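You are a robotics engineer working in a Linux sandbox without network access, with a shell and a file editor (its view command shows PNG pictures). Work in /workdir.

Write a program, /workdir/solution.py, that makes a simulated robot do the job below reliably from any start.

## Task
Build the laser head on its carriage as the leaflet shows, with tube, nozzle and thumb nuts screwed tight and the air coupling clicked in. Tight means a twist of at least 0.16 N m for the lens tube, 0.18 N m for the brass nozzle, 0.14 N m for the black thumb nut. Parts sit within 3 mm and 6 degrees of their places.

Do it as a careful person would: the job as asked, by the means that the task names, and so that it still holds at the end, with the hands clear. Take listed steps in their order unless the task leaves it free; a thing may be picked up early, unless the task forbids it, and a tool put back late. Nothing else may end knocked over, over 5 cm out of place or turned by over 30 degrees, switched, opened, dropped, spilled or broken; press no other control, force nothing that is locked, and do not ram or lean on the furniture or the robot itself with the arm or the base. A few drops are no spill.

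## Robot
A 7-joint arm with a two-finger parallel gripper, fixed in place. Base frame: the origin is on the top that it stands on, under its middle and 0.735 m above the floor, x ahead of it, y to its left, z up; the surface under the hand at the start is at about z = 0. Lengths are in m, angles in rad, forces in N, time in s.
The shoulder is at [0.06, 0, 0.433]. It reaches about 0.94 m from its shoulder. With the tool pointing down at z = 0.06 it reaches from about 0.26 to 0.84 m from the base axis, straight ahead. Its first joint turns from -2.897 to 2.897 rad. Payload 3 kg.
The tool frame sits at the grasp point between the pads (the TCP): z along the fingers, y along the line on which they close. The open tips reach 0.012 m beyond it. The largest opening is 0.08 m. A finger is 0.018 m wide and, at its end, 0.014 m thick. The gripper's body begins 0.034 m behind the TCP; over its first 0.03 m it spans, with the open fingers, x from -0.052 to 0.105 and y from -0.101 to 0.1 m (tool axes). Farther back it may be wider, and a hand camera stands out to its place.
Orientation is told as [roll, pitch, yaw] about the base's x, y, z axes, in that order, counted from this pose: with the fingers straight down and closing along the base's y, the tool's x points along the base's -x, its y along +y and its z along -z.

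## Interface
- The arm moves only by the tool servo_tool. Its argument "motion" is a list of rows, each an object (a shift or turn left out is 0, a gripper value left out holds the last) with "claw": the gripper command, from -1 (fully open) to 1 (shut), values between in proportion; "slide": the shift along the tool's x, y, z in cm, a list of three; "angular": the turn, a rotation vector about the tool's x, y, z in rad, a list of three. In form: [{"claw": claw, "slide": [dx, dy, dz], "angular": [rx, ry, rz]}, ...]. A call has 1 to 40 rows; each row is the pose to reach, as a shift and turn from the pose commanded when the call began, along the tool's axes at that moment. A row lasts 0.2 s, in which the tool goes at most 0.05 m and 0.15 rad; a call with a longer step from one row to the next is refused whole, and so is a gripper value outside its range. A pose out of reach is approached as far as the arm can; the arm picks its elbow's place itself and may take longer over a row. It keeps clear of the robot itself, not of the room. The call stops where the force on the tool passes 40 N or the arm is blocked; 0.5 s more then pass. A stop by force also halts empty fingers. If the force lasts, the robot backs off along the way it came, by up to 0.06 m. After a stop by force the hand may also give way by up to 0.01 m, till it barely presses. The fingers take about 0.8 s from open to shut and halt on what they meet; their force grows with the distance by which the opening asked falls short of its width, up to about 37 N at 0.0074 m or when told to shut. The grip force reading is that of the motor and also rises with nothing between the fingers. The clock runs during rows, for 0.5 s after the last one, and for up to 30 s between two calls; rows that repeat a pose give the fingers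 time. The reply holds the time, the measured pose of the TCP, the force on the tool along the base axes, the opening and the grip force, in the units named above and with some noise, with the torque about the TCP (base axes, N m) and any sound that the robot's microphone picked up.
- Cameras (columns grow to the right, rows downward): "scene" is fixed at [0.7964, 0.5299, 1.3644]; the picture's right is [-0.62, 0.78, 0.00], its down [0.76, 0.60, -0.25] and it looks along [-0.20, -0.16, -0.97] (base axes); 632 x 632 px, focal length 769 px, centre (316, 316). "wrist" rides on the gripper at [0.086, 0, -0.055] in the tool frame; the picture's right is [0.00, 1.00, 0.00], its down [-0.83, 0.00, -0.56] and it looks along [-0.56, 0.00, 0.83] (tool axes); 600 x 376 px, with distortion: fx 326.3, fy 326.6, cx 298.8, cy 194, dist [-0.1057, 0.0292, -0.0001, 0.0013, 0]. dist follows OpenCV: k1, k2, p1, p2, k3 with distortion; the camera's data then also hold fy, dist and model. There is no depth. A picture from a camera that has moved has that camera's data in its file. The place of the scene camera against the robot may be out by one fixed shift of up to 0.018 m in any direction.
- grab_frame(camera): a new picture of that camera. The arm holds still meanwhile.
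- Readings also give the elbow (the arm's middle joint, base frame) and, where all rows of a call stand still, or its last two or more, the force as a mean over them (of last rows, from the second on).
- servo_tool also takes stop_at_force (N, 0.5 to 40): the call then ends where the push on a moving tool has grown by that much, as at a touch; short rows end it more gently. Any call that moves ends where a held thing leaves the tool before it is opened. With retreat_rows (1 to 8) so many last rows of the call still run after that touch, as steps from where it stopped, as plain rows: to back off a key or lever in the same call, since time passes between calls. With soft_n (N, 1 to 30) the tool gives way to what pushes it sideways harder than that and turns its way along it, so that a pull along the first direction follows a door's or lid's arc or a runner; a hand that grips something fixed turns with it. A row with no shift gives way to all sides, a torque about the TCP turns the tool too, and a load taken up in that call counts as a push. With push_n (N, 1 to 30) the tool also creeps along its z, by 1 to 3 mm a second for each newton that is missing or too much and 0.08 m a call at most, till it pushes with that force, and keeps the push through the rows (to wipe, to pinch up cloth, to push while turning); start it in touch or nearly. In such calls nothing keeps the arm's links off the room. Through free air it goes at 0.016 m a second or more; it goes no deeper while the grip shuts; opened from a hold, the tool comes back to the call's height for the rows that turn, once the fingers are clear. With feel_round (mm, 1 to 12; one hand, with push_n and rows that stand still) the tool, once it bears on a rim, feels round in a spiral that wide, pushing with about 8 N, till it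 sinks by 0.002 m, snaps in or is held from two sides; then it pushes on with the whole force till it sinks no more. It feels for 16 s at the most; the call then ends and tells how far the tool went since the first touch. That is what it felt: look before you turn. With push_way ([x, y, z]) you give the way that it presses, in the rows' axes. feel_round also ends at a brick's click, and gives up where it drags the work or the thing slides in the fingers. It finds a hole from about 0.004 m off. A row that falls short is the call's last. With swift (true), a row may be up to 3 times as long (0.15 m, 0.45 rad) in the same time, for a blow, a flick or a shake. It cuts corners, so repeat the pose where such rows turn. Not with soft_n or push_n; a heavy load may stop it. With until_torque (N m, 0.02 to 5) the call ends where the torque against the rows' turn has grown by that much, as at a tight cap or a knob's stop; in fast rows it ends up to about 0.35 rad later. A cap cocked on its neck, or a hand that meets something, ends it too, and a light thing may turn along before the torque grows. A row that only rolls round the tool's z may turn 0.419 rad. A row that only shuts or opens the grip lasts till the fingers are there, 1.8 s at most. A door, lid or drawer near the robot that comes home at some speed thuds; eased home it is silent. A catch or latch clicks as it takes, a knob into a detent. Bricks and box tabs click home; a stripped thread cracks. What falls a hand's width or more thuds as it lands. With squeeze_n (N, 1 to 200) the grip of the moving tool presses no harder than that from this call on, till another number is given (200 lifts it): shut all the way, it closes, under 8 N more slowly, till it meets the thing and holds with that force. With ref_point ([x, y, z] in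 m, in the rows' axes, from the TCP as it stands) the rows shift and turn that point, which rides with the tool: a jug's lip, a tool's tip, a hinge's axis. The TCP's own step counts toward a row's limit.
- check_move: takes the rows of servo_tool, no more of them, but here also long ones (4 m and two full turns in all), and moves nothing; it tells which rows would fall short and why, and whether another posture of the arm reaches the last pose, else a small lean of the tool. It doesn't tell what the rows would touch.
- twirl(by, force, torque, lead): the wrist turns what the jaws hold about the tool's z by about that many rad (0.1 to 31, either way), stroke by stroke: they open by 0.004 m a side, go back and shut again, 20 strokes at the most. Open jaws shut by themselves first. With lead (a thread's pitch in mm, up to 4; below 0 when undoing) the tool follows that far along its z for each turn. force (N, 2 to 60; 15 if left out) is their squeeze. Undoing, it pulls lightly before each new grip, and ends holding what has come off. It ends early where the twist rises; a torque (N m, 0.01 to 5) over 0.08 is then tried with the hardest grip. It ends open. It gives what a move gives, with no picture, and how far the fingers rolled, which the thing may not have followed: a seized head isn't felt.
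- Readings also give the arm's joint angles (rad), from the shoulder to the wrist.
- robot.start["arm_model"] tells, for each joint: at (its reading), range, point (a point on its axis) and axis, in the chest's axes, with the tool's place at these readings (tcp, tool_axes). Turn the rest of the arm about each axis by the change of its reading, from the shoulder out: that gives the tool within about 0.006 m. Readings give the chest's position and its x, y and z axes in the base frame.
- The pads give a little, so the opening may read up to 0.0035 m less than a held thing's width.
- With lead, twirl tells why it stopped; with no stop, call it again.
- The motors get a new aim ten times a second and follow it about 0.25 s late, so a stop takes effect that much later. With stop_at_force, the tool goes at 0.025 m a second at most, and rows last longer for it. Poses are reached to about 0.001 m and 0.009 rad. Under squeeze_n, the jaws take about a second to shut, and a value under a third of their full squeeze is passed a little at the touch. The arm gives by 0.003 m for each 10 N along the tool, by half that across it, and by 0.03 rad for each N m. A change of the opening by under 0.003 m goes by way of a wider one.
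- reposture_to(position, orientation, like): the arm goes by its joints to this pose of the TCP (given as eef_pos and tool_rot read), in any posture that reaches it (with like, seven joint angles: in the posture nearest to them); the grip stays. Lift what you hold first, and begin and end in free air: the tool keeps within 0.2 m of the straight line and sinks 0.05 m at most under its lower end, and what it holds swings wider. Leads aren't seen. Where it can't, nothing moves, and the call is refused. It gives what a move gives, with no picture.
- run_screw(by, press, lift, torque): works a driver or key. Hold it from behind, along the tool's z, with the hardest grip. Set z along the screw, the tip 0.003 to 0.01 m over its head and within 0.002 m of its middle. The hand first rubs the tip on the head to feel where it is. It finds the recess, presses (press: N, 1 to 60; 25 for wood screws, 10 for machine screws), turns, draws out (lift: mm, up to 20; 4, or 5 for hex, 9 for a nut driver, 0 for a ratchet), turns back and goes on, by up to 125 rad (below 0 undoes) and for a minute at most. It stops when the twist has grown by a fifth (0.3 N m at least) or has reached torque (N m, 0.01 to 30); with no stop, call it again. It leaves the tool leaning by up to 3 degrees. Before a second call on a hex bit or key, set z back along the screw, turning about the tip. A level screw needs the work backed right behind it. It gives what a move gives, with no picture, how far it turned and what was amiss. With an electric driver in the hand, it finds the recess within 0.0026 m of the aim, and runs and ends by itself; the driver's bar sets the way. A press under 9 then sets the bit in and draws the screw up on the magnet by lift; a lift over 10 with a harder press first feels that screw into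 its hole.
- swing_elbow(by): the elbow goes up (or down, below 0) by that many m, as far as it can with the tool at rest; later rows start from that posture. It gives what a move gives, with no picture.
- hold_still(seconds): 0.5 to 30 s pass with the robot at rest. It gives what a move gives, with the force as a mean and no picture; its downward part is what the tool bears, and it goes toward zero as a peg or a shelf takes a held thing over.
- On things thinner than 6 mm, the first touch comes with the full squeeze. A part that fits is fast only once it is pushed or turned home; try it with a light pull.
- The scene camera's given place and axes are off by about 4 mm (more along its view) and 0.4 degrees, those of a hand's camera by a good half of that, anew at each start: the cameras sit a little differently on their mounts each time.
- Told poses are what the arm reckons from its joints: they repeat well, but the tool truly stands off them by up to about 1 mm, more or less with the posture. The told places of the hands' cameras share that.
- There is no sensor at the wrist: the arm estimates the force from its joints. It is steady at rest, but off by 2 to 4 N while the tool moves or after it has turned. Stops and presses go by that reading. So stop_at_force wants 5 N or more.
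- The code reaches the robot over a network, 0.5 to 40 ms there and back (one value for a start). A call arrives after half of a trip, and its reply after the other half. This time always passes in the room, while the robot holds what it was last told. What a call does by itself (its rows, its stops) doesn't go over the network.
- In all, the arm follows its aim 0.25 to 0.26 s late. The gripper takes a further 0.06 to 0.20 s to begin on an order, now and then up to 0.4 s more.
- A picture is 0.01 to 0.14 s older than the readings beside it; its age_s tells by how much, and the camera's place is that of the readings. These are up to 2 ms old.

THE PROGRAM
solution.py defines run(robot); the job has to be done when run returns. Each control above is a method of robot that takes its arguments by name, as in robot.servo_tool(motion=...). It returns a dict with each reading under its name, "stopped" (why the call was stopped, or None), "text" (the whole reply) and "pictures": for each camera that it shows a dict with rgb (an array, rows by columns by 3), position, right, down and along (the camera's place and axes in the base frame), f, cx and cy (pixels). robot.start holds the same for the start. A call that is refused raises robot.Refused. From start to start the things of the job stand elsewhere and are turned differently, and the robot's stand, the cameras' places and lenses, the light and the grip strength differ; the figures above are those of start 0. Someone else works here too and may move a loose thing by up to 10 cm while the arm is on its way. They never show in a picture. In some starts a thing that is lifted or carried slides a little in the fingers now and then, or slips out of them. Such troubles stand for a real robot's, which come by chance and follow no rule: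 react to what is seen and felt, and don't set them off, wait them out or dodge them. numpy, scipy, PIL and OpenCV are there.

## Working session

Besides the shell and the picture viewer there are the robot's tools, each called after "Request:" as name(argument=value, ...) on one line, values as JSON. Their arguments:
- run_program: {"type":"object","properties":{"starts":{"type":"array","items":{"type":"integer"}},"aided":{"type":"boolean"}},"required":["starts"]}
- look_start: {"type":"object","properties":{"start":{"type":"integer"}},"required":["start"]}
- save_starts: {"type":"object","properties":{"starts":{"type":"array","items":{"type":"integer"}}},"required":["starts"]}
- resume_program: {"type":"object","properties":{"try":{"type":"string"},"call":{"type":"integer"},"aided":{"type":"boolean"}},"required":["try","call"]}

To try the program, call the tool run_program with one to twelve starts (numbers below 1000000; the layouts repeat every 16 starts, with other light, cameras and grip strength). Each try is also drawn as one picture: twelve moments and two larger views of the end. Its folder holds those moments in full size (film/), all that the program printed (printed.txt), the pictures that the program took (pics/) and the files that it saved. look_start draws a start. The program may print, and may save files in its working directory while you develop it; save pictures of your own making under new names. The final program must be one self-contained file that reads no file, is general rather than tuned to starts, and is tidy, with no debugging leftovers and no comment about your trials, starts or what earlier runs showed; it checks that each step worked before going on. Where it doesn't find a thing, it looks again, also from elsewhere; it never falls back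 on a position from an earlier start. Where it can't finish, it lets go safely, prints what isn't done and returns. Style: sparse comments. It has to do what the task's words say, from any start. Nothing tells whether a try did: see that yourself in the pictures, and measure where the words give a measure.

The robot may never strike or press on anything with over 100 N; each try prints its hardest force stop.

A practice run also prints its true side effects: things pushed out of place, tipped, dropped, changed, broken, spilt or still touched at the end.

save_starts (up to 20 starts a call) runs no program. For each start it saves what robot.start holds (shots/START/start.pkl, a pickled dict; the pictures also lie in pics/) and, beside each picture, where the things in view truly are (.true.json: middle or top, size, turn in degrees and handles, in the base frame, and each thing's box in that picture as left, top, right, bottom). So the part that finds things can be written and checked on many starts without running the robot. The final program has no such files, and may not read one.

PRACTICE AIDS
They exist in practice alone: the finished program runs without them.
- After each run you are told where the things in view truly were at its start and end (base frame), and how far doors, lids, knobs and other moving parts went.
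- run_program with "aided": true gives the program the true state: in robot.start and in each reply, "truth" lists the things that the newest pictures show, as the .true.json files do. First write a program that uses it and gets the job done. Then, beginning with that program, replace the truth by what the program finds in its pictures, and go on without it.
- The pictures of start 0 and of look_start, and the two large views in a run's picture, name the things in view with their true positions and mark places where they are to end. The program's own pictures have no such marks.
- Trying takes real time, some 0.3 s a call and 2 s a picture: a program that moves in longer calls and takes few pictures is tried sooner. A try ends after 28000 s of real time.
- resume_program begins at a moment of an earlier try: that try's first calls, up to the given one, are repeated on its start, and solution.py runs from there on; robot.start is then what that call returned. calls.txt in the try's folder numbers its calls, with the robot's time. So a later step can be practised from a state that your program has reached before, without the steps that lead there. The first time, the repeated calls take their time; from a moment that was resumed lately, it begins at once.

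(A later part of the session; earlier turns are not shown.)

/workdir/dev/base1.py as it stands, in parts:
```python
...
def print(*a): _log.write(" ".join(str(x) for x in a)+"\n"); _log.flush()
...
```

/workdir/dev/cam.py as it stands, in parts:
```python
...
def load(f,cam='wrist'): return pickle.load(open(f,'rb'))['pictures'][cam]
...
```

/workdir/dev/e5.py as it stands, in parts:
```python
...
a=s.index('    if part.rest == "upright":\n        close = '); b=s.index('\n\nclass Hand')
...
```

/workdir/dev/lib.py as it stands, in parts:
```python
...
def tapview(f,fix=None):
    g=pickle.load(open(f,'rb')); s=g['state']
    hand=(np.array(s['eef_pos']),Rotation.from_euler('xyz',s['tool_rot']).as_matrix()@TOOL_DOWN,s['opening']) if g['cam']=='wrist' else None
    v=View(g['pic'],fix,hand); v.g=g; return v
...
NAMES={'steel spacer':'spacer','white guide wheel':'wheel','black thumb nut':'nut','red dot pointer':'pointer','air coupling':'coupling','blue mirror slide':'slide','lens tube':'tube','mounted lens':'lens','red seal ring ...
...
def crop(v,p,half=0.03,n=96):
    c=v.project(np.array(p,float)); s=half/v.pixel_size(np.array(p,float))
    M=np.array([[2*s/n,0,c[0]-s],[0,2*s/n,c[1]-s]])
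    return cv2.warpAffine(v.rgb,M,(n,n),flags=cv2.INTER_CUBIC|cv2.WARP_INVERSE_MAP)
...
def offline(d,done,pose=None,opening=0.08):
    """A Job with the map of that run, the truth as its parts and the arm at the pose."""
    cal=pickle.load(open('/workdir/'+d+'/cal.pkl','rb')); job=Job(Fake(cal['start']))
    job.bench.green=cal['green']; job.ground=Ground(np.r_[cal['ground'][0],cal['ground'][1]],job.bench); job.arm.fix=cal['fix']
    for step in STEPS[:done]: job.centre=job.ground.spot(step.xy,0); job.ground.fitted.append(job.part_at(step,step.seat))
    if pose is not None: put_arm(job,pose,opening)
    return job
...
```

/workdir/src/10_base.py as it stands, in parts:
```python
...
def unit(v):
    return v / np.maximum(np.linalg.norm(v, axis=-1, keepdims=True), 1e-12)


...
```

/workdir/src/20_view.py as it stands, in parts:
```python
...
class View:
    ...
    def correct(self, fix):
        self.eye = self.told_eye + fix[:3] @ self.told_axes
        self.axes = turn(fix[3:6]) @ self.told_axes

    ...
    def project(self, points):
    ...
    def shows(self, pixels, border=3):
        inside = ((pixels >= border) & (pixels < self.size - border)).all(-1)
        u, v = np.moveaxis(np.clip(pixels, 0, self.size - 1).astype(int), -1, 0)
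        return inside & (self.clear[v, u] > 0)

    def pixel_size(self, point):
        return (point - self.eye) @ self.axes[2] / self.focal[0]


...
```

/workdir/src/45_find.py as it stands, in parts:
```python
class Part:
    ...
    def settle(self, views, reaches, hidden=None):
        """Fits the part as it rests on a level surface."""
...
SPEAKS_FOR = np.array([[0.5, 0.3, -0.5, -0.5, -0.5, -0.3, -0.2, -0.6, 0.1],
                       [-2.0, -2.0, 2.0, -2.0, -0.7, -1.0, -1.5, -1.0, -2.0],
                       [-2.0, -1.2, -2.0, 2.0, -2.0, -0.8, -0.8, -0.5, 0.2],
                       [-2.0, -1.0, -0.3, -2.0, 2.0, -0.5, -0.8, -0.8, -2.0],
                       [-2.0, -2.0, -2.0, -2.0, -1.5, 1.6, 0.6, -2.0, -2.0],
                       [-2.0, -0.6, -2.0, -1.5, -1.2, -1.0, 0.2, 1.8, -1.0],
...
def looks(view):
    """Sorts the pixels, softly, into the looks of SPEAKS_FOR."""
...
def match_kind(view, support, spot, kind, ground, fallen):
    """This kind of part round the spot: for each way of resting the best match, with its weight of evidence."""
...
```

```bash
cd /workdir && cat src/40_parts.py src/45_find.py; cat dev/dbg.py dev/droptest.py dev/cfg.py
```

```text
# ---------------------------------------------------------------- the parts

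RED, BLUE, BRASS, WHITE, BLACK, STEEL, NAVY, SHEEN = range(1, 9)


class Shape:
    """A part's body, standing on its foot; sizes are given in mm."""
    radius = height = 0.0
    symmetric = False

    def material(self, points):
        raise NotImplementedError

    def trace(self, starts, ways, first, last):
        """The first material on each ray, or 0."""
        found = self.material(starts[..., None, :] + np.arange(first, last, 0.7 * MM)[:, None] * ways[..., None, :])
        return np.take_along_axis(found, (found > 0).argmax(-1)[..., None], -1)[..., 0]

    def visible(self, points, tangents, eye):
        free = self.trace(points, unit(eye - points), 1.6 * MM, np.hypot(2 * self.radius, self.height)) == 0
        return points[free], tangents[free]


class Turned(Shape):
    """Bands (z0, z1, r0, r1, material) round an axis, later ones over earlier ones, and the edges (z, r) that show."""
    CELL = 0.25

    def __init__(self, bands, edges, symmetric=False):
        self.radius = max(max(band[2:4]) for band in bands) * MM
        self.height = max(band[1] for band in bands) * MM
        self.bands = [band for band in bands if band[4] and band[1] - band[0] > 2]
        self.edges, self.symmetric = edges, symmetric
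        z, r = np.mgrid[-0.5:self.height / MM / self.CELL + 1, 0.5:self.radius / MM / self.CELL + 1] * self.CELL
        self.table = np.zeros(z.shape, np.uint8)
        for z0, z1, r0, r1, material in bands:
            self.table[(z > z0) & (z < z1) & (r < r0 + (r1 - r0) * (z - z0) / (z1 - z0))] = material

    def material(self, points):
        rows = np.clip(points[..., 2] / (self.CELL * MM) + 1, 0, len(self.table) - 1).astype(int)
        columns = np.minimum(np.hypot(points[..., 0], points[..., 1]) / (self.CELL * MM), self.table.shape[1] - 1)
        return self.table[rows, columns.astype(int)]

    def outline(self, eye):
        pieces = [circle((0, 0, z * MM), r * MM, int(12 + 3 * r)) for z, r in self.edges]
        for z0, z1, r0, r1, material in self.bands:
            cosine = (r0 + (r1 - r0) * (eye[2] / MM - z0) / (z1 - z0)) * MM / max(np.hypot(*eye[:2]), 1e-6)
            if abs(cosine) < 0.97:
                for side in (-1, 1):
                    out = heading(bearing(eye) + side * np.arccos(cosine))
                    pieces.append(along_edges([(r0 * out + z0 * UP) * MM, (r1 * out + z1 * UP) * MM], 0.002, False))
        return self.visible(*(np.vstack(z) for z in zip(*pieces)), eye)


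class Slide(Shape):
    """The mirror slide; its arrow points along x."""
    radius, height = 16 * MM, 36 * MM
    CORNERS = np.array([[6, -15, 0], [6, 15, 0], [0, 15, 0], [-6, 9, 0], [-6, -15, 0]]) * MM
    ARROW = np.array([[4.7, -2, 36], [-3.3, 4, 36], [-3.3, -8, 36]]) * MM

    def material(self, points):
        x, y, z = np.moveaxis(points / MM, -1, 0)
        inside = (np.abs(x) < 6) & (np.abs(y) < 15) & (y - x < 15) & (z > 0) & (z < 36)
        arrow = (z > 35) & (x > -3.3) & (np.abs(y + 2) < 0.75 * (4.7 - x))
        mirror = (x > 5) & (np.hypot(y, z - 12) < 8)
        return inside * np.where(arrow, WHITE, np.where(mirror, BRASS, NAVY))

    def outline(self, eye):
        top = self.CORNERS + self.height * UP
        pieces = [along_edges(corners, 0.002) for corners in (self.CORNERS, top, self.ARROW)]
        pieces += [along_edges(ends, 0.003, False) for ends in zip(self.CORNERS, top)]
        return self.visible(*(np.vstack(z) for z in zip(*pieces)), eye)


SHAPES = {
    "spacer": Turned([(0, 10, 8, 8, STEEL), (0.8, 9.2, 5, 5, BLACK), (0, 10, 4.4, 4.4, 0)],
                     [(0.6, 7.95), (9.8, 7.9), (0.4, 4.4), (9.6, 4.4)], True),
    "wheel": Turned([(0, 3.2, 12.5, 15, WHITE), (3.2, 8.3, 15, 15, WHITE), (8.3, 11.5, 15, 12.5, WHITE),
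                     (0, 11.5, 7.7, 7.7, STEEL), (0.8, 10.7, 5, 5, BLACK), (0, 11.5, 4.4, 4.4, 0)],
                    [(3.2, 14.9), (8.3, 14.9), (0, 7.7), (11.5, 7.7), (0.2, 4.8), (11.3, 4.8)], True),
    "nut": Turned([(0, 4, 7, 7, BLACK), (3.8, 13, 12, 12, BLACK), (12, 13, 11.5, 11.5, SHEEN), (0, 1, 6.5, 6.5, SHEEN),
                   (3.8, 4.8, 11.5, 11.5, SHEEN), (0, 13, 3.7, 3.7, 0)], [(3.8, 11.8), (13, 11.85), (0, 6.9)]),
    "pointer": Turned([(0, 34, 6, 6, BRASS), (33, 34, 4, 4, RED)], [(0.9, 5.9), (33.9, 6), (34, 4)]),
    "coupling": Turned([(0, 10.5, 4, 4, STEEL), (10.5, 21, 7.5, 7.5, STEEL), (21, 29, 7, 7, BLUE), (26, 29, 3, 3, 0)],
                       [(0.8, 3.9), (10.8, 7.4), (21, 7.2), (28.8, 6.9), (29, 3)]),
    "slide": Slide(),
    "tube": Turned([(0, 8, 14.6, 14.6, BLACK), (8, 28, 15, 15, BLACK), (28, 36, 13.8, 13.8, STEEL),
                    (27, 35.2, 11.5, 11.5, BLACK), (0, 36, 8.5, 8.5, 0), (24, 36, 10.5, 10.5, 0)],
                   [(0.3, 14.8), (34.8, 13.7), (36, 10.3)]),
    "lens": Turned([(0, 5.3, 10, 10, BRASS), (5.3, 15, 8.1, 8.1, BRASS), (12, 15, 7, 7, 0)],
                   [(0, 10), (5.3, 10), (14.6, 8)]),
    "ring": Turned([(0, 8.5, 12.4, 12.4, RED), (0, 8.5, 9, 9, 0)],
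                   [(0.4, 12.35), (8.3, 12.35), (0.4, 9.1), (8.1, 9.1)], True),
    "nozzle": Turned([(0, 15, 17.5, 17.5, BRASS), (15, 41, 17, 2.8, BRASS), (0, 14, 14, 14, 0)],
                     [(0, 17.5), (15, 17.6), (40.8, 2.9)]),
}


class Part:
    """A part at some place; `axes` are those of its shape, `middle` lies half way up it.

    Of a sighting, `likeness` and `share` tell how well colours and edges agree, `ends` how clearly its two ends
    were told apart, `grain` the size of a pixel, and `votes` how well all views back it.
    """

    def __init__(self, kind, middle, axes, rest="upright"):
        self.kind, self.shape, self.middle, self.axes, self.rest = kind, SHAPES[kind], middle, axes, rest
        self.likeness = self.share = self.votes = self.ends = 0.0
        self.grain = 1.0

    @property
    def foot(self):
        return self.middle - self.axes[:, 2] * self.shape.height / 2

    def moved(self, middle, axes, rest=None):
        part = Part(self.kind, middle, axes, rest or self.rest)
        part.ends = self.ends
        return part

    def solid(self):
        if self.kind == "slide":
            return Box(self.foot, self.axes, (-0.006, -0.015, 0), (0.006, 0.015, self.shape.height))
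        return Cylinder(self.foot, self.shape.radius, self.shape.height, self.axes[:, 2])

    def fit(self, views, freedoms, reaches, hidden=None):
        """Moves the part onto its edges; each freedom is a likely shift and turn about its middle."""
        middle, axes, freedoms = self.middle, self.axes, np.array(freedoms, float)

        def place(x, view):
            change = x @ freedoms
            self.middle, self.axes = middle + change[:3], turn(change[3:]) @ axes
            return self.foot, self.axes

        def outline(x, view):
            foot, frame = place(x, view)
            points, tangents = self.shape.outline((view.eye - foot) @ frame)
            shown = ~hidden(foot + points @ frame.T, view.eye) if hidden else slice(None)
            return points[shown], tangents[shown]

        _, shares = fit_edges(views, outline, place, np.zeros(len(freedoms)), np.ones(len(freedoms)), reaches)
        self.share = float(np.mean([share * min(1, self.shown(view, hidden) / 0.8)
                                    for share, view in zip(shares, views)]))
        return self

    def outline(self, eye, scale=1.0):
        points = self.foot + self.shape.outline((eye - self.foot) @ self.axes)[0] @ self.axes.T
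        return self.middle + scale * (points - self.middle)

    def shown(self, view, hidden=None):
        """How much of its outline the view can show."""
        points = self.outline(view.eye)
        return float(np.mean(view.shows(view.project(points)) & (~hidden(points, view.eye) if hidden else True)))

    @property
    def trust(self):
        return self.share + 0.5 * self.likeness - 100 * self.grain

    def follow(self, earlier):
        """Takes over what an earlier sighting of the same thing knew."""
        self.votes = earlier.votes = min(earlier.votes + max(self.votes, 0), 1.5)
        if self.axes[:, 2] @ earlier.axes[:, 2] < 0 and self.ends < earlier.ends + 0.01:
            self.axes = turn_z(np.pi) @ self.axes
        self.ends = max(self.ends, earlier.ends)

    def settle(self, views, reaches, hidden=None):
        """Fits the part as it rests on a level surface."""
        freedoms = [(0.004, 0, 0, 0, 0, 0), (0, 0.004, 0, 0, 0, 0)]
        if self.kind == "slide" or self.rest == "lying":
            freedoms.append((0, 0, 0, 0, 0, 0.2))
        if self.kind != "slide" and self.rest == "lying":
            freedoms.append((0, 0, 0, *0.03 * unit(np.cross(UP, self.axes[:, 2]))))
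        return self.fit(views, freedoms, reaches, hidden)


def resting_poses(kind):
    """The ways in which a part can rest: a name, its axes, the height of its middle, and the yaws that differ."""
    shape, quarter = SHAPES[kind], np.pi / 2
    around = np.radians(np.arange(0, 360, 20))
    standing = around if kind == "slide" else [0.0]
    poses = [("upright", np.eye(3), shape.height / 2, standing)]
    if not shape.symmetric:
        poses.append(("inverted", turn((0, np.pi, 0)), shape.height / 2, standing))
    if kind == "slide":
        poses += [("lying", turn((0, s * quarter, 0)), 0.006, around) for s in (-1, 1)]
        poses += [("lying", turn((s * quarter, 0, 0)), 0.015, around) for s in (-1, 1)]
    else:
        poses.append(("lying", turn((0, quarter, 0)), shape.radius, around[:9] if shape.symmetric else around))
    return poses


# How much a pixel's look speaks for a material, against its being background.
#                     green shade  red  blue  brass white grey  dark  teal
SPEAKS_FOR = np.array([[0.5, 0.3, -0.5, -0.5, -0.5, -0.3, -0.2, -0.6, 0.1],
                       [-2.0, -2.0, 2.0, -2.0, -0.7, -1.0, -1.5, -1.0, -2.0],
                       [-2.0, -1.2, -2.0, 2.0, -2.0, -0.8, -0.8, -0.5, 0.2],
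                       [-2.0, -1.0, -0.3, -2.0, 2.0, -0.5, -0.8, -0.8, -2.0],
                       [-2.0, -2.0, -2.0, -2.0, -1.5, 1.6, 0.6, -2.0, -2.0],
                       [-2.0, -0.6, -2.0, -1.5, -1.2, -1.0, 0.2, 1.8, -1.0],
                       [-0.5, 0.3, -2.0, -1.5, -1.2, 0.8, 1.0, 0.3, -0.5],
                       [-2.0, -1.0, -2.0, 2.0, -2.0, -0.8, -0.6, 0.4, 0.4],
                       [-2.0, -1.0, -2.0, -1.5, -1.2, -0.3, 1.2, 1.6, -1.0]], np.float32)
CUES = [((2,), ("ring", "pointer")), ((3,), ("slide", "coupling")), ((4,), ("pointer", "lens", "nozzle", "slide")),
        ((5,), ("wheel", "spacer")), ((6, 7), ("nut", "tube", "spacer", "coupling", "wheel"))]


def ramp(value, low, high):
    return np.clip((value - low) / (high - low), 0, 1)


def looks(view):
    """Sorts the pixels, softly, into the looks of SPEAKS_FOR."""
    red, blue, light = np.moveaxis(tints(view.light) - bench_tint(view), -1, 0)
    bench = ((np.hypot(red, blue) < 0.3) & (view.clear > 0)).astype(np.float32)
    light = light - cv2.blur(light * bench, (91, 91)) / (cv2.blur(bench, (91, 91)) + 0.01)
    tests = {2: ramp(red + np.minimum(blue, 0), 0.9, 1.5), 3: ramp(blue, 0.75, 1.15) * ramp(blue - red, 0.3, 0.7),
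             4: ramp(red - 2 * blue, 0.7, 1.5) * ramp(-blue, 0.05, 0.35), 8: ramp(blue - red, 0.6, 1.0),
             7: ramp(-light, 1.5, 2.5)}
    neutral = ramp(red + 0.5 * blue, 0.25, 0.55)
    tests.update({5: neutral * ramp(light, -0.1, 0.5), 6: neutral, 1: ramp(-light, 0.3, 0.9), 0: 1.0})
    layers, left = np.zeros(red.shape + (9,), np.float32), view.clear.astype(np.float32)
    for index, test in tests.items():
        layers[..., index] = left * test
        left = left - layers[..., index]
    return layers


def sight_axes(slope):
    """Right, up and toward the eye, for an eye that lies along x at this elevation."""
    return np.array([[0, 1, 0], [-np.sin(slope), 0, np.cos(slope)], [np.cos(slope), 0, np.sin(slope)]])


@lru_cache(maxsize=30000)
def template(kind, pose, yaw, slope, distance, cell):
    """Masks of the part's materials, and of its surroundings, as the eye sees them."""
    shape, sight = SHAPES[kind], sight_axes(slope)
    axes, size = turn_z(yaw) @ resting_poses(kind)[pose][1], np.hypot(shape.radius, shape.height / 2)
    count = int((1.1 * size + 0.003) / cell) + 1
    steps = np.arange(-count, count + 1) * cell
    plane = steps[None, :, None] * sight[0] + steps[:, None, None] * sight[1]
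    ways = unit(plane - distance * sight[2]) @ axes
    labels = shape.trace(plane @ axes + shape.height / 2 * UP, ways, -size, size)
    around = ndimage.binary_dilation(labels > 0, np.ones((3, 3)), max(1, round(0.003 / cell))) & (labels == 0)
    masks = [(0, around)] + [(m, labels == m) for m in np.unique(labels) if m]
    return [(m, mask.astype(np.float32)) for m, mask in masks]


def cue_spots(view, layers):
    """Places where some material stands out, with the kinds of part that have it."""
    def grid(low, high, step):
        x, y = np.meshgrid(np.arange(low[0], high[0], step), np.arange(low[1], high[1], step))
        points = np.stack([x, y, np.full_like(x, 0.012)], -1)
        pixels = view.project(points)
        return points, pixels, view.shows(pixels) & (view.pixel_size(points) < 0.0021)

    points, _, known = grid((-0.3, -1.0), (1.1, 1.0), 0.02)
    if not known.any():
        return
    points, pixels, known = grid(points[known].min(0) - 0.03, points[known].max(0) + 0.03, 0.002)
    for indices, kinds in CUES:
        level = sample(cv2.GaussianBlur(layers[..., indices].sum(-1), (0, 0), 0.8), pixels) * known
        stands_out = np.maximum(*(cv2.GaussianBlur(level, (0, 0), s) - cv2.GaussianBlur(level, (0, 0), 3 * s)
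                                  for s in (1.6, 4.0)))
        peaks = (stands_out > 0.13) & (stands_out >= cv2.dilate(stands_out, np.ones((9, 9)))) & known
        for point in points[peaks][np.argsort(-stands_out[peaks])]:
            yield point, kinds


def match_kind(view, support, spot, kind, ground, fallen):
    """This kind of part round the spot: for each way of resting the best match, with its weight of evidence."""
    shape, to_eye = SHAPES[kind], view.eye - spot
    azimuth, distance = bearing(to_eye), np.linalg.norm(to_eye)
    slope = round(np.arcsin(to_eye[2] / distance) / 0.08) * 0.08
    sight = sight_axes(slope) @ turn_z(azimuth).T
    size = np.hypot(shape.radius, shape.height / 2)
    cell = round(max(size / 13, 0.7 * view.pixel_size(spot)) / 0.0002) * 0.0002
    steps = np.arange(-int((2 * size + 0.005) / cell), int((2 * size + 0.005) / cell) + 1) * cell
    plane = spot + steps[None, :, None] * sight[0] + steps[:, None, None] * sight[1]
    pixels = view.project(plane)
    shown = view.shows(pixels, 0) & ~ground.hidden(plane + 0.012 * sight[2], view.eye)
    windows = [sample(layer, pixels) * shown.astype(np.float32) for layer in support]
    best, tried = {}, []
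    for pose, (rest, axes, height, yaws) in enumerate(resting_poses(kind)):
        for yaw in yaws if fallen or rest != "lying" else ():
            masks = template(kind, pose, yaw, slope, 1.3 ** round(np.log(distance) / np.log(1.3)), cell)
            score = sum(cv2.matchTemplate(windows[m], mask, cv2.TM_CCORR) for m, mask in masks)
            _, top, _, (u, v) = cv2.minMaxLoc(score)
            tried.append((top * cell ** 2, turn_z(azimuth + yaw) @ axes[:, 2]))
            if top * cell ** 2 > best.get(rest, (0,))[0]:
                half = len(masks[0][1]) // 2
                middle = ground.land(view.eye, plane[v + half, u + half] - view.eye, height)
                part = Part(kind, middle, turn_z(azimuth + yaw) @ axes, rest)
                part.likeness = top / sum(mask.sum() * SPEAKS_FOR[m].max() for m, mask in masks)
                best[rest] = (top * cell ** 2, part)
    for weight, part in best.values():
        part.ends = 1 - max((other for other, axis in tried if axis @ part.axes[:, 2] < -0.5), default=0) / weight
    return [match for match in best.values() if match[0] > 0.75 * max(other[0] for other in best.values())]


def find_parts(view, ground, fallen=False, expected=()):
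    """The parts that the view shows, each with how well its colours and edges agree."""
    layers = looks(view)
    support = [np.ascontiguousarray(layer) for layer in np.moveaxis(layers @ SPEAKS_FOR.T, -1, 0)]
    spots = [(part.middle, [part.kind]) for part in expected if view.shows(view.project(part.middle))]
    spots += [(ground.land(view.eye, spot - view.eye, 0.012), kinds) for spot, kinds in cue_spots(view, layers)]
    matches, tried = [], []
    for spot, kinds in spots:
        if not ground.may_hold(spot, fallen) or ground.hidden(spot + 0.004 * UP, view.eye):
            continue
        for kind in kinds:
            if any(other == kind and apart(spot, place) < 0.6 * SHAPES[kind].radius for other, place in tried):
                continue
            tried.append((kind, spot))
            for weight, part in match_kind(view, support, spot, kind, ground, fallen):
                if part.likeness > 0.2 and ground.may_hold(part.middle, fallen):
                    part.grain = view.pixel_size(part.middle)
                    if part.settle([view], (4, 3, 2, 2) if part.grain < MM else (2, 2), ground.hidden).trust > 0.5:
                        matches.append((weight * part.share * (1.0 if part.rest == "upright" else 0.88), part))
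    parts = []
    for _, part in sorted(matches, key=lambda match: -match[0]):
        if not any(overlap(part, other, view.eye) for other in parts):
            parts.append(part)
            if part.kind == "pointer" and part.rest != "lying" and part.grain < MM:
                read_dot(part, view, layers)
    return parts


def read_dot(pointer, view, layers):
    """Tells by the red dot which way up a standing pointer is."""
    pixels = view.project(circle(pointer.middle + pointer.shape.height / 2 * UP, 0.0015, 8)[0])
    if view.shows(pixels).all():
        red = np.median(sample(layers[..., 2].copy(), pixels[None])) > 0.4
        pointer.rest, pointer.axes = resting_poses("pointer")[0 if red else 1][:2]


def overlap(part, other, eye):
    """Whether the part, seen from the eye, is only a piece of the other."""
    line = part.middle + np.outer(np.arange(-0.04, 0.04, 0.002), unit(part.middle - eye))
    return other.solid().distance(line).min() < 0.001 or collide(part, other)


def collide(part, other):
    return other.solid().distance(part.middle) < 0.6 * min(part.shape.radius, part.shape.height / 2)

import pickle as _pk, time as _tm
_log=open("log.txt","w")
def log(*a): _log.write(" ".join(str(x) for x in a)+"\n"); _log.flush()
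np.set_printoptions(precision=4,suppress=True,linewidth=200)
class Tap:
    """Records pictures and calls."""
    def __init__(s,r):
        s.r=r; s.start=r.start; s.Refused=r.Refused; s.n=0; s.last=r.start; s.tag=''; s.truth=r.start.get('truth')
    def __getattr__(s,name):
        f=getattr(s.r,name)
        def g(**kw):
            try: r=f(**kw)
            except s.Refused as e: log('  REFUSED',name,kw,e); raise
            s.n+=1
            if r.get('truth') is not None: s.truth=r['truth']
            if name=='grab_frame':
                pic=r['pictures'][kw['camera']]
                _pk.dump(dict(pic=pic,cam=kw['camera'],truth=r.get('truth'),tag=s.tag,state={k:v for k,v in s.last.items() if k not in('pictures','truth')}),open(f'g{s.n:04d}.pkl','wb'))
                log(f'  #{s.n} picture',kw['camera'],s.tag)
            elif name!='check_move':
                s.last=r; l=r
                extra=[x[:400] for x in l['text'].split('\n') if not x.startswith(('time','eef_pos','tool_rot','force','ft_torque','opening','grasp_force','joint','elbow','chest','mean'))]
                log(f'  #{s.n}',name[:5],len(kw.get('motion',[])),{k:v for k,v in kw.items() if k not in('motion','position','orientation','like')} or '',l['time'],l['eef_pos'],l['tool_rot'],'F',l['force'],'o',l['opening'],l['grasp_force'],'q',np.round(l['joint angles'],1)[1:].tolist(),extra or '')
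            else: log(f'  #{s.n} check',r['text'][:200])
            return r
        return g

_pick=Hand.pick; _dropped=set(); _rng=np.random.default_rng(SEED)
def _pick_and_drop(s,kind):
    g=_pick(s,kind); tag=s.robot.tag
    if tag not in _dropped and tag not in SKIP:
        _dropped.add(tag); arm=s.arm; up=arm.pose.shifted(0.05*UP)
        for tilt in (_rng.choice([0.9,0.7,-0.6]),0.5,-0.5,up.tilt):
            goal=Pose(up.p,up.yaw,tilt)
            if s.room(between(up,goal,0.01)+[up],0.06).min()>0.008 and s.reachable([goal])[0]: break
        arm.move(up); arm.move(goal); arm.jaws(s.held_opening+0.02); arm.jaws(0)
        log('  ! LET FALL',kind,round(float(goal.tilt),2))
        s.check_fingers()
    return g
Hand.pick=_pick_and_drop
SEED=1; SKIP=('left spacer','left wheel')
```

```bash
cd /workdir && ls runs/025_start54 | head -8; awk '/^STEP right thumb/,/^STEP air/' runs/025_start54/log.txt | grep -E "^(STEP|TOOK|PUT|  !|  grip|  saw|IN|FAST|FOOT|HOLD)" | sed -E 's/(spacer|wheel|coupling|pointer|slide|tube|lens|ring|nozzle)(\/[a-z]+)?\([^)]*\)//g; s/ +/ /g' | cut -c1-200 | head -70; cat dev/lib.py
```

```text
cal.pkl
calls.txt
film
film.png
g0002.pkl
g0005.pkl
g0007.pkl
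g0009.pkl
STEP right thumb nut call 240
 saw 
 saw nut(0.314 0.041 t0.62 v0.07)
 saw 
 saw 
 saw nut(0.311 0.037 t1.13 v0.65) nut(0.468 0.114 t0.52 v-0.03) 
 grip nut [0.3112 0.0369 0.0145] upright tw 52 tilt 0.00 open 0.036 then 0.00 upright
 saw nut/inverted(0.315 0.040 t0.99 v0.44)
 grip nut [0.3169 0.0438 0.0174] inverted tw 50 tilt 0.90 open 0.036 then -0.62 lying
 saw nut/inverted(0.314 0.040 t1.06 v0.96) 
TOOK nut [0.3142 0.0396 0.0065] [-6.4018 0. 9.7895] open 0.0225 [('nut', [0.314, 0.039, 0.007], 180, 104.0), ('nut', [0.529, 0.133, 0.062], 0, 46.0)]
 ! LET FALL nut -0.6
 ! check_fingers Dropped the nut left the fingers
 saw nut(0.342 0.087 t1.14 v0.59) 
 grip nut [0.3424 0.0869 0.0145] upright tw 55 tilt 0.00 open 0.036 then 0.00 upright
 saw nut/inverted(0.344 0.090 t0.97 v0.42) 
 grip nut [0.3438 0.0942 0.0174] inverted tw 78 tilt 0.90 open 0.036 then -0.62 lying
 saw nut(0.344 0.091 t0.92 v0.36) 
 grip nut [0.3424 0.0869 0.0145] upright tw 91 tilt 0.00 open 0.036 then 0.00 upright
 saw nut/inverted(0.345 0.090 t1.05 v0.32) 
 grip nut [0.3422 0.0932 0.0174] inverted tw 114 tilt 0.90 open 0.036 then -0.62 lying
 saw nut(0.344 0.091 t0.93 v0.15) 
 grip nut [0.3424 0.0869 0.0145] upright tw 127 tilt 0.00 open 0.036 then 0.00 upright
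 saw nut/inverted(0.344 0.090 t1.03 v0.20)
 grip nut [0.3403 0.0912 0.0174] inverted tw 150 tilt 0.90 open 0.036 then -0.62 lying
 saw nut(0.344 0.090 t0.98 v0.43) 
 grip nut [0.3438 0.0902 0.0145] upright tw 162 tilt 0.00 open 0.036 then 0.00 upright
 saw nut/inverted(0.344 0.090 t1.05 v0.50) 
 grip nut [0.3402 0.0909 0.0174] inverted tw 150 tilt 0.90 open 0.036 then -0.62 lying
 saw nut(0.344 0.090 t0.97 v0.24) 
 grip nut [0.3442 0.0901 0.0145] upright tw 18 tilt 0.00 open 0.036 then 0.00 upright
 saw nut/inverted(0.345 0.091 t0.99 v0.34)
 grip nut [0.3482 0.0883 0.0174] inverted tw -53 tilt 0.90 open 0.036 then -0.62 lying
 saw nut(0.345 0.090 t1.01 v0.46)
 ! pick Trouble the nut could not be picked up
 grip nut [0.3454 0.0898 0.0145] upright tw -41 tilt 0.00 open 0.036 then 0.00 upright
 saw nut/inverted(0.345 0.090 t0.83 v0.02) 
 saw nut(0.343 0.091 t1.10 v0.41) 
 grip nut [0.3432 0.0909 0.0145] upright tw -78 tilt 0.00 open 0.036 then 0.00 upright
 saw nut/inverted(0.345 0.090 t0.88 v0.33) 
 grip nut [0.3456 0.0858 0.0174] inverted tw -101 tilt 0.90 open 0.036 then -0.62 lying
 saw nut/inverted(0.345 0.091 t1.04 v0.82) 
TOOK nut [0.3447 0.0911 0.0065] [-6.2411 -0. 10.4682] open 0.0225 [('nut', [0.345, 0.09, 0.007], 180, 112.0), ('nut', [0.529, 0.133, 0.062], 0, 46.0)]
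PUT nut -0.62 lying
 ! travel Trouble a move ended early (out of reach)
 ! put_down Trouble a move ended early (out of reach)
PUT nut -0.62 upright
 grip nut [0.3655 0.1594 0.0145] upright tw -76 tilt 0.00 open 0.036 then 0.00 upright
 saw nut(0.371 0.156 t0.75 v0.70) 
TOOK nut [0.3709 0.1563 0.0065] [-0.3565 0. 8.2993] open 0.0225 [('nut', [0.368, 0.159, 0.012], 90, -137.0), ('nut', [0.529, 0.133, 0.062], 0, 46.0)]
HOLD nut [ 1.3 -0.2 -0. ] 0.15 true [(array([ 5.1, 0.2, -5.5]), 90)]
IN right thumb nut [ 4. 2.2 -55.5] 0.062
FAST right thumb nut False
FOOT right thumb nut None
 saw 
 saw nut(0.419 0.327 t0.84 v0.29) 
 saw nut/lying(0.548 0.151 t0.55 v-0.00) 
 saw nut(0.530 0.013 t0.58 v0.03) nut/lying(0.554 0.034 t0.58 v0.03)
 saw nut/lying(0.408 0.332 t0.54 v-0.01) 
 saw 
 saw 
 saw 
 saw 
 saw 
 saw nut(-0.027 -0.263 t0.54 v-0.01)
 ! travel Trouble a move ended early (stopped in row 1: the force on the tool passed its limit at 40 N (the readings are from after the stop); the commanded pose is now the measured one)
 saw nut/lying(0.425 0.331 t0.65 v0.10) 
 saw 
 saw 
 saw 
import glob, pickle, json, sys, time
for f in sorted(glob.glob('/workdir/src/[0-9]*.py')): exec(compile(open(f).read(),f,'exec'))
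from cam import grid, up, load
def dots(view,pts,k=3,im=None,col=(255,255,0)):
    if im is None: im=up(view.rgb,k)
    for u,v in view.project(pts):
        cv2.circle(im,(int(round(((u+0.5)*k-0.5)*16)),int(round(((v+0.5)*k-0.5)*16))),12,col,-1,cv2.LINE_AA,4)
    return im
def tapview(f,fix=None):
    g=pickle.load(open(f,'rb')); s=g['state']
    hand=(np.array(s['eef_pos']),Rotation.from_euler('xyz',s['tool_rot']).as_matrix()@TOOL_DOWN,s['opening']) if g['cam']=='wrist' else None
    v=View(g['pic'],fix,hand); v.g=g; return v
np.set_printoptions(precision=4,suppress=True,linewidth=200)
import os
NAMES={'steel spacer':'spacer','white guide wheel':'wheel','black thumb nut':'nut','red dot pointer':'pointer','air coupling':'coupling','blue mirror slide':'slide','lens tube':'tube','mounted lens':'lens','red seal ring':'ring','brass nozzle':'nozzle'}
def runviews(d):
    cal=pickle.load(open(d+'/cal.pkl','rb'))
    out=[]
    for f in sorted(glob.glob(d+'/g*.pkl')):
        v=tapview(f); v.correct(cal['fix'] if v.g['cam']=='wrist' else cal['scene_fix']); v.f=f; out.append(v)
    return cal,out
RUNS=[d for d in sorted(glob.glob('/workdir/runs/01[01]_*')) if os.path.exists(d+'/cal.pkl')]
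def crop(v,p,half=0.03,n=96):
    c=v.project(np.array(p,float)); s=half/v.pixel_size(np.array(p,float))
    M=np.array([[2*s/n,0,c[0]-s],[0,2*s/n,c[1]-s]])
    return cv2.warpAffine(v.rgb,M,(n,n),flags=cv2.INTER_CUBIC|cv2.WARP_INVERSE_MAP)
class Fake:
    class Refused(Exception): pass
    def __init__(s,start): s.start=start
def offline(d,done,pose=None,opening=0.08):
    """A Job with the map of that run, the truth as its parts and the arm at the pose."""
    cal=pickle.load(open('/workdir/'+d+'/cal.pkl','rb')); job=Job(Fake(cal['start']))
    job.bench.green=cal['green']; job.ground=Ground(np.r_[cal['ground'][0],cal['ground'][1]],job.bench); job.arm.fix=cal['fix']
    for step in STEPS[:done]: job.centre=job.ground.spot(step.xy,0); job.ground.fitted.append(job.part_at(step,step.seat))
    if pose is not None: put_arm(job,pose,opening)
    return job
def put_arm(job,pose,opening):
    q=job.arm.kin.solve([pose],0.0)[1][0]
    job.arm.state=dict(job.arm.state,eef_pos=pose.p.tolist(),tool_rot=Rotation.from_matrix(pose.axes@TOOL_DOWN).as_euler('xyz').tolist(),opening=opening); job.arm.state['joint angles']=q.tolist(); job.arm.resync()
def add_part(job,kind,x,y,yaw=0,rest='upright'):
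    r=[p for p in resting_poses(kind) if p[0]==rest][0]
    p=Part(kind,np.array([x,y,r[2]]),turn_z(yaw)@r[1],rest); p.votes=1; job.sightings.append(p); return p
```

```bash
cd /workdir/dev && cat > t30.py <<'EOF'
from lib import *
d='/workdir/runs/'+sys.argv[1]; kind=sys.argv[2]; lo,hi=int(sys.argv[3]),int(sys.argv[4])
cal=pickle.load(open(d+'/cal.pkl','rb'))
job=offline('runs/'+sys.argv[1],0)
crops=[]
for f in sorted(glob.glob(d+'/g*.pkl')):
    n=int(f[-8:-4])
    if not lo<=n<=hi: continue
    v=tapview(f); v.correct(cal['fix'])
    for t in v.g['truth'] or []:
        if NAMES.get(t['name'])!=kind or t['centre'][2]>0.02: continue
        c=np.array(t['centre'])
        if v.pixel_size(c)>0.0007 or not v.shows(v.project(c)): continue
        layers=looks(v); support=[np.ascontiguousarray(l) for l in np.moveaxis(layers@SPEAKS_FOR.T,-1,0)]
        out=[]
        for w,p in match_kind(v,support,c,kind,job.ground,True):
            p.grain=v.pixel_size(p.middle); p.settle([v],(4,3,2,2),job.ground.hidden)
            out.append('%s w%.0f s%.2f ws%.0f t%.2f'%(p.rest[:3],w*1e6,p.share,w*p.share*1e6,p.trust))
        print(n,'tilt',t['tilt'],'el %.0f'%np.degrees(np.arcsin(unit(v.eye-c)[2])),' | '.join(out))
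        crops.append(crop(v,c,0.025,128))
while len(crops)%8: crops.append(0*crops[0])
im=np.vstack([np.hstack(crops[i:i+8]) for i in range(0,len(crops),8)])
cv2.imwrite('../v/a.png',np.clip((im/255.)**0.6*255,0,255).astype(np.uint8)[...,::-1])
EOF
python3 t30.py 025_start54 nut 150 420
```

```text
154 tilt 0 el 59 upr w869 s0.77 ws666 t1.13 | inv w869 s0.53 ws463 t0.91 | lyi w724 s0.23 ws168 t0.58
154 tilt 0 el 53 upr w861 s0.69 ws592 t1.06 | inv w867 s0.45 ws394 t0.83 | lyi w742 s0.35 ws263 t0.71
165 tilt 0 el 68 upr w779 s0.67 ws523 t1.00 | inv w786 s0.41 ws326 t0.76 | lyi w635 s0.26 ws166 t0.60
187 tilt 0 el 61 upr w883 s0.65 ws578 t1.05 | inv w883 s0.35 ws313 t0.76 | lyi w739 s0.19 ws142 t0.57
200 tilt 0 el 54 upr w853 s0.73 ws623 t1.11 | inv w848 s0.27 ws233 t0.67 | lyi w725 s0.27 ws195 t0.63
211 tilt 0 el 65 upr w865 s0.66 ws573 t1.04 | inv w854 s0.31 ws266 t0.70 | lyi w699 s0.20 ws137 t0.56
222 tilt 0 el 53 upr w824 s0.55 ws452 t0.91 | inv w812 s0.30 ws246 t0.68 | lyi w699 s0.24 ws166 t0.58
261 tilt 180 el 53 upr w848 s0.48 ws411 t0.86 | inv w856 s0.61 ws524 t1.01 | lyi w789 s0.29 ws229 t0.68
265 tilt 180 el 75 upr w787 s0.59 ws465 t0.94 | inv w804 s0.70 ws560 t1.07 | lyi w642 s0.29 ws189 t0.65
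280 tilt 180 el 53 upr w828 s0.45 ws370 t0.81 | inv w845 s0.59 ws498 t0.98 | lyi w795 s0.34 ws266 t0.73
284 tilt 180 el 76 upr w776 s0.58 ws451 t0.94 | inv w778 s0.57 ws447 t0.95 | lyi w588 s0.18 ws104 t0.51
288 tilt 180 el 53 upr w822 s0.51 ws417 t0.87 | inv w843 s0.66 ws559 t1.05 | lyi w788 s0.32 ws251 t0.71
291 tilt 180 el 76 upr w782 s0.59 ws458 t0.94 | inv w769 s0.51 ws396 t0.88 | lyi w589 s0.24 ws140 t0.58
294 tilt 180 el 53 upr w834 s0.52 ws431 t0.89 | inv w845 s0.63 ws536 t1.02 | lyi w782 s0.27 ws214 t0.66
298 tilt 180 el 76 upr w785 s0.62 ws487 t0.98 | inv w771 s0.60 ws459 t0.96 | lyi w590 s0.24 ws139 t0.57
302 tilt 180 el 53 upr w842 s0.51 ws433 t0.89 | inv w855 s0.64 ws543 t1.03 | lyi w783 s0.26 ws206 t0.65
306 tilt 180 el 77 upr w779 s0.62 ws484 t0.98 | inv w765 s0.58 ws445 t0.95 | lyi w590 s0.21 ws122 t0.54
310 tilt 180 el 54 upr w847 s0.44 ws372 t0.82 | inv w856 s0.60 ws513 t1.00 | lyi w791 s0.29 ws233 t0.69
314 tilt 180 el 76 upr w776 s0.64 ws497 t0.99 | inv w786 s0.55 ws435 t0.93 | lyi w599 s0.16 ws96 t0.50
318 tilt 180 el 55 upr w491 s0.52 ws256 t0.72 | inv w473 s0.63 ws298 t0.83 | lyi w385 s0.45 ws174 t0.64
322 tilt 180 el 70 upr w841 s0.77 ws651 t1.12 | inv w830 s0.59 ws492 t0.95 | lyi w659 s0.25 ws165 t0.58
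325 tilt 180 el 54 upr w636 s0.45 ws288 t0.72 | inv w633 s0.59 ws376 t0.88 | lyi w527 s0.27 ws144 t0.52
328 tilt 180 el 76 upr w778 s0.61 ws477 t0.97 | inv w783 s0.67 ws524 t1.04 | lyi w615 s0.21 ws130 t0.57
350 tilt 90 el 52 upr w622 s0.50 ws311 t0.77 | inv w612 s0.18 ws109 t0.45 | lyi w550 s0.17 ws93 t0.43
```

View /workdir/v/a.png

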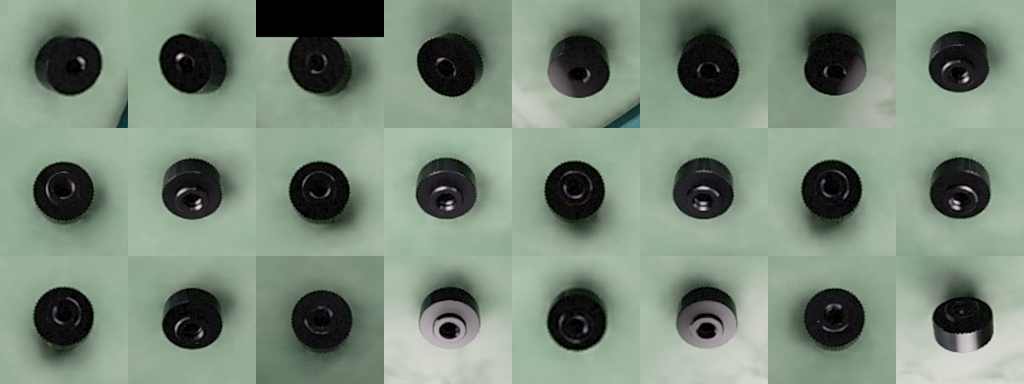

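```bash
cd /workdir && ls dev; cat dev/evnear.py; grep -h "^HOLD" runs/0{19,20,21,22,23,24,25}_*/log.txt | awk '{k=$2; for(i=3;i<=NF;i++) if($i=="true"){s=$(i-1)}; print k,s}' | sort -k1,1 -k2,2n | awk '{n[$1]++; if(n[$1]<=4) a[$1]=a[$1]" "$2} END{for(k in n) print k,n[k],a[k]}'
```

```text
ba0.py
base0.py
base1.py
build.sh
cam.py
car.pkl
cfg.py
cfg2.py
cl.sh
collect.py
dbg.py
det.pkl
droptest.py
e1.py
e2.py
e3.py
e4.py
e5.py
e6.py
e7.py
e8.py
e9.py
ed.py
evnear.py
exp.py
geo.py
geo_t.py
layouts.pkl
lib.py
main.py
mc.py
mknear.py
mkstate.py
near.pkl
sheet.py
state.py
t1.py
t10.py
t11.py
t12.py
t13.py
t14.py
t15.py
t16.py
t17.py
t18.py
t19.py
t2.py
t20.py
t21.py
t22.py
t23.py
t24.py
t25.py
t26.py
t27.py
t28.py
t29.py
t3.py
t30.py
t31.py
t32.py
t33.py
t34.py
t35.py
t4.py
t5.py
t6.py
t7.py
t8.py
t9.py
t_car.py
from lib import *
from multiprocessing import Pool
rows=pickle.load(open('near.pkl','rb')); kinds=sys.argv[1:]
rows=[r for r in rows if not kinds or r[2] in kinds]
G={}
def one(r):
    d,f,k,t=r; cv2.setNumThreads(1)
    if d not in G: G[d]=offline(d[9:],0)
    job=G[d]; v=tapview(f,job.arm.fix); g=job.ground
    layers=looks(v); support=[np.ascontiguousarray(l) for l in np.moveaxis(layers@SPEAKS_FOR.T,-1,0)]
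    res=[]
    for w,p in match_kind(v,support,np.array(t['centre']),k,g,t['tilt'] not in(0,1,179,180)):
        p.grain=v.pixel_size(p.middle); p.settle([v],(4,3,2,2),g.hidden); res.append((w*p.share*(1 if p.rest=='upright' else .88),p))
    if not res: return (k,0,0,0,99,'',t['tilt'],f[14:])
    p=max(res,key=lambda x:x[0])[1]
    if k=='pointer' and p.rest!='lying': read_dot(p,v,layers)
    return (k,round(float(p.trust),2),round(float(p.likeness),2),round(p.share,2),round(apart(p.middle,t['centre'])*1000,1),p.rest,t['tilt'],f[14:])
with Pool(2) as P: R=P.map(one,rows,8)
for k in SHAPES:
    rs=sorted([r for r in R if r[0]==k],key=lambda r:r[1])
    if not rs: continue
    print(k,len(rs),'trust med %.2f'%np.median([r[1] for r in rs]),'worst',[r[1:4]+r[-1:] for r in rs[:2]],'err max',max(r[4] for r in rs))
    for r in rs:
        if r[5]!={0:'upright',1:'lying',2:'inverted'}[round(r[6]/90)]: print('   wrong rest',r)
spacer 37  0.26 0.36 0.38 0.38
wheel 32  0.59 0.59 0.6 0.62
nut 31  0.15 0.19 0.2 0.2
ring 13  0.53 0.55 0.55 0.55
tube 13  0.26 0.4 0.49 0.51
lens 13  0.3 0.35 0.36 0.41
pointer 13  0.33 0.33 0.33 0.34
coupling 14  0.38 0.4 0.44 0.44
nozzle 13  0.07 0.08 0.16 0.29
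slide 13  0.24 0.26 0.26 0.35
```

```bash
cd /workdir && awk '/^STEP right thumb/,/^STEP air/' runs/025_start54/log.txt | awk '/^HOLD/{f=1} f' | head -24 | cut -c1-330
```

```text
HOLD nut [ 1.3 -0.2 -0. ] 0.15 true [(array([ 5.1,  0.2, -5.5]), 90)]
  #357 servo 5 {'stop_at_force': 5} 898.6 [0.4762, 0.0795, 0.0858] [0.0, -0.002, 2.543] F [2.1, -0.2, 0.4] o 0.0225 26.8 q [0.5, 0.0, 2.6, -0.1, 0.1, -2.3] 
  #358 servo 9 {'stop_at_force': 5.0} 900.5 [0.4768, 0.0795, 0.0794] [0.0, -0.002, 2.543] F [-2.7, -0.9, 0.4] o 0.0225 27.0 q [0.5, 0.0, 2.6, -0.1, 0.1, -2.3] ["stopped in row 7: the force on the tool changed by as much as was asked; the commanded pose now lies on the row's line, as far along as the tool got"]
  #359 servo 4 {'push_n': 6, 'feel_round': 4} 906.0 [0.4786, 0.0756, 0.0703] [0.002, -0.002, 2.543] F [-2.2, 0.9, 1.1] o 0.0225 26.9 q [0.6, 0.0, 2.5, -0.1, 0.1, -2.3] ['the tool went since the first touch: [0.0016, -0.0039, -0.009]', 'stopped in row 4: it sank and bears again, or is held from two sides; the commanded pose is no
IN right thumb nut [  4.    2.2 -55.5] 0.062
  #360 twirl 0 {'by': 31, 'lead': 1.0, 'force': 15, 'torque': 0.25200000000000006} 926.8 [0.4742, 0.079, 0.0679] [-0.002, 0.007, 0.618] F [-1.5, -1.5, 0.0] o 0.0055 21.1 q [0.6, -0.1, 2.5, 0.5, 0.1, -0.8] ['stops so far: 1, the hardest at 40 N', 'stopped: the force on the tool passed its limit at 40 N (the readings are from afte
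  #361 servo 1  928.0 [0.4742, 0.0789, 0.0679] [0.004, 0.004, 0.625] F [-11.9, 7.5, 3.2] o 0.0055 27.4 q [0.6, -0.0, 2.5, 0.5, 0.1, -0.8] ['stops so far: 1, the hardest at 40 N']
  #362 twirl 0 {'by': 31, 'lead': 1.0, 'force': 28, 'torque': 0.25200000000000006} 934.6 [0.4742, 0.0811, 0.0685] [0.0, 0.0, -0.926] F [-1.3, -4.5, 1.1] o 0.0055 26.6 q [0.6, -0.2, 2.5, 1.0, 0.2, 0.4] ['stops so far: 2, the hardest at 40 N', 'stopped: the force on the tool passed its limit at 40 N (the readings are from after th
  #363 servo 1  935.4 [0.4742, 0.081, 0.0685] [-0.002, 0.007, -0.923] F [-12.5, 10.0, 4.2] o 0.0055 27.2 q [0.6, -0.2, 2.5, 1.0, 0.2, 0.4] ['stops so far: 2, the hardest at 40 N']
  #364 twirl 0 {'by': 31, 'lead': 1.0, 'force': 28, 'torque': 0.22400000000000003} 938.4 [0.4743, 0.0811, 0.0685] [0.0, 0.003, -1.037] F [-1.7, -5.7, -0.1] o 0.0055 26.9 q [0.6, -0.2, 2.5, 1.0, 0.2, 0.5] ['stops so far: 3, the hardest at 40 N', 'stopped: the force on the tool passed its limit at 40 N (the readings are from after
  #365 servo 1  939.1 [0.4743, 0.0811, 0.0685] [-0.002, 0.009, -1.033] F [-11.3, 8.0, 2.7] o 0.0055 26.8 q [0.6, -0.2, 2.5, 1.0, 0.2, 0.5] ['stops so far: 3, the hardest at 40 N']
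  #366 twirl 0 {'by': 31, 'lead': 1.0, 'force': 28, 'torque': 0.196} 942.7 [0.4747, 0.0814, 0.0685] [0.002, 0.005, -1.304] F [0.1, -5.0, 0.9] o 0.0055 26.9 q [0.6, -0.3, 2.4, 1.1, 0.2, 0.7] ['stops so far: 4, the hardest at 40 N', 'stopped: the force on the tool passed its limit at 40 N (the readings are from after the stop); th
FAST right thumb nut False
  #367 servo 4  943.8 [0.4747, 0.0814, 0.0689] [0.0, 0.007, -1.306] F [-0.1, -5.0, 0.3] o 0.0055 27.2 q [0.6, -0.3, 2.4, 1.1, 0.2, 0.7] ['stops so far: 5, the hardest at 52 N', 'stopped in row 4: the force on the tool passed its limit at 52 N (the readings are from after the stop); the commanded pose is now the measured one']
  #368 servo 1  945.1 [0.4747, 0.0814, 0.0689] [-0.002, 0.007, -1.306] F [-0.7, -5.1, 0.2] o 0.0146 0.0 q [0.6, -0.3, 2.4, 1.1, 0.2, 0.7] ['stops so far: 5, the hardest at 52 N']
  #369 servo 8  947.2 [0.478, 0.076, 0.0948] [-0.005, 0.0, -1.306] F [0.0, -4.5, -0.1] o 0.0146 0.1 q [0.5, -0.4, 2.5, 0.9, 0.2, 0.8] ['stops so far: 5, the hardest at 52 N']
  #370 servo 5 {'stop_at_force': 5} 948.7 [0.4786, 0.0756, 0.085] [-0.007, 0.0, -1.306] F [-1.2, -0.7, 2.8] o 0.0146 0.0 q [0.6, -0.4, 2.5, 1.0, 0.2, 0.8] ['stops so far: 5, the hardest at 52 N']
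  #371 servo 7 {'stop_at_force': 5.0} 950.6 [0.4785, 0.0753, 0.0763] [-0.005, 0.0, -1.305] F [-0.4, -0.1, -1.5] o 0.0146 0.1 q [0.6, -0.3, 2.5, 1.0, 0.2, 0.7] ['stops so far: 5, the hardest at 52 N']
  #372 servo 4  952.0 [0.4781, 0.0754, 0.0985] [-0.005, 0.0, -1.305] F [1.0, -1.0, -1.3] o 0.0146 0.1 q [0.5, -0.4, 2.5, 0.9, 0.3, 0.8] ['stops so far: 5, the hardest at 52 N']
FOOT right thumb nut None
  #373 servo 1  953.5 [0.4782, 0.0754, 0.0984] [-0.005, 0.0, -1.305] F [0.7, -0.8, -1.2] o 0.0799 0.0 q [0.5, -0.4, 2.5, 0.9, 0.3, 0.8] ['stops so far: 5, the hardest at 52 N']
  #374 repos 0  955.3 [0.4001, 0.0383, 0.1427] [-0.004, 0.3, -1.455] F [0.0, 2.3, -1.1] o 0.0799 0.1 q [0.2, 0.0, 2.8, 1.0, 0.3, 0.6] ['stops so far: 5, the hardest at 52 N']
  #375 picture wrist right thumb nut
  saw pointer(0.424 -0.063 t1.13 v1.50) tube/lying(0.482 0.058 t0.50 v-0.05) coupling(0.246 -0.075 t0.91 v1.50) wheel(0.515 0.029 t0.53 v-0.02) wheel/lying(0.534 0.062 t0.52 v-0.03) coupling/lying(0.483 0.026 t0.53 v-0.02) spacer/lying(0.471 0.128 t0.61 v0.06) spacer/lying(0.506 0.006 t0.52 v-0.03) spacer/lying(0.452 0.110 t0.59
```

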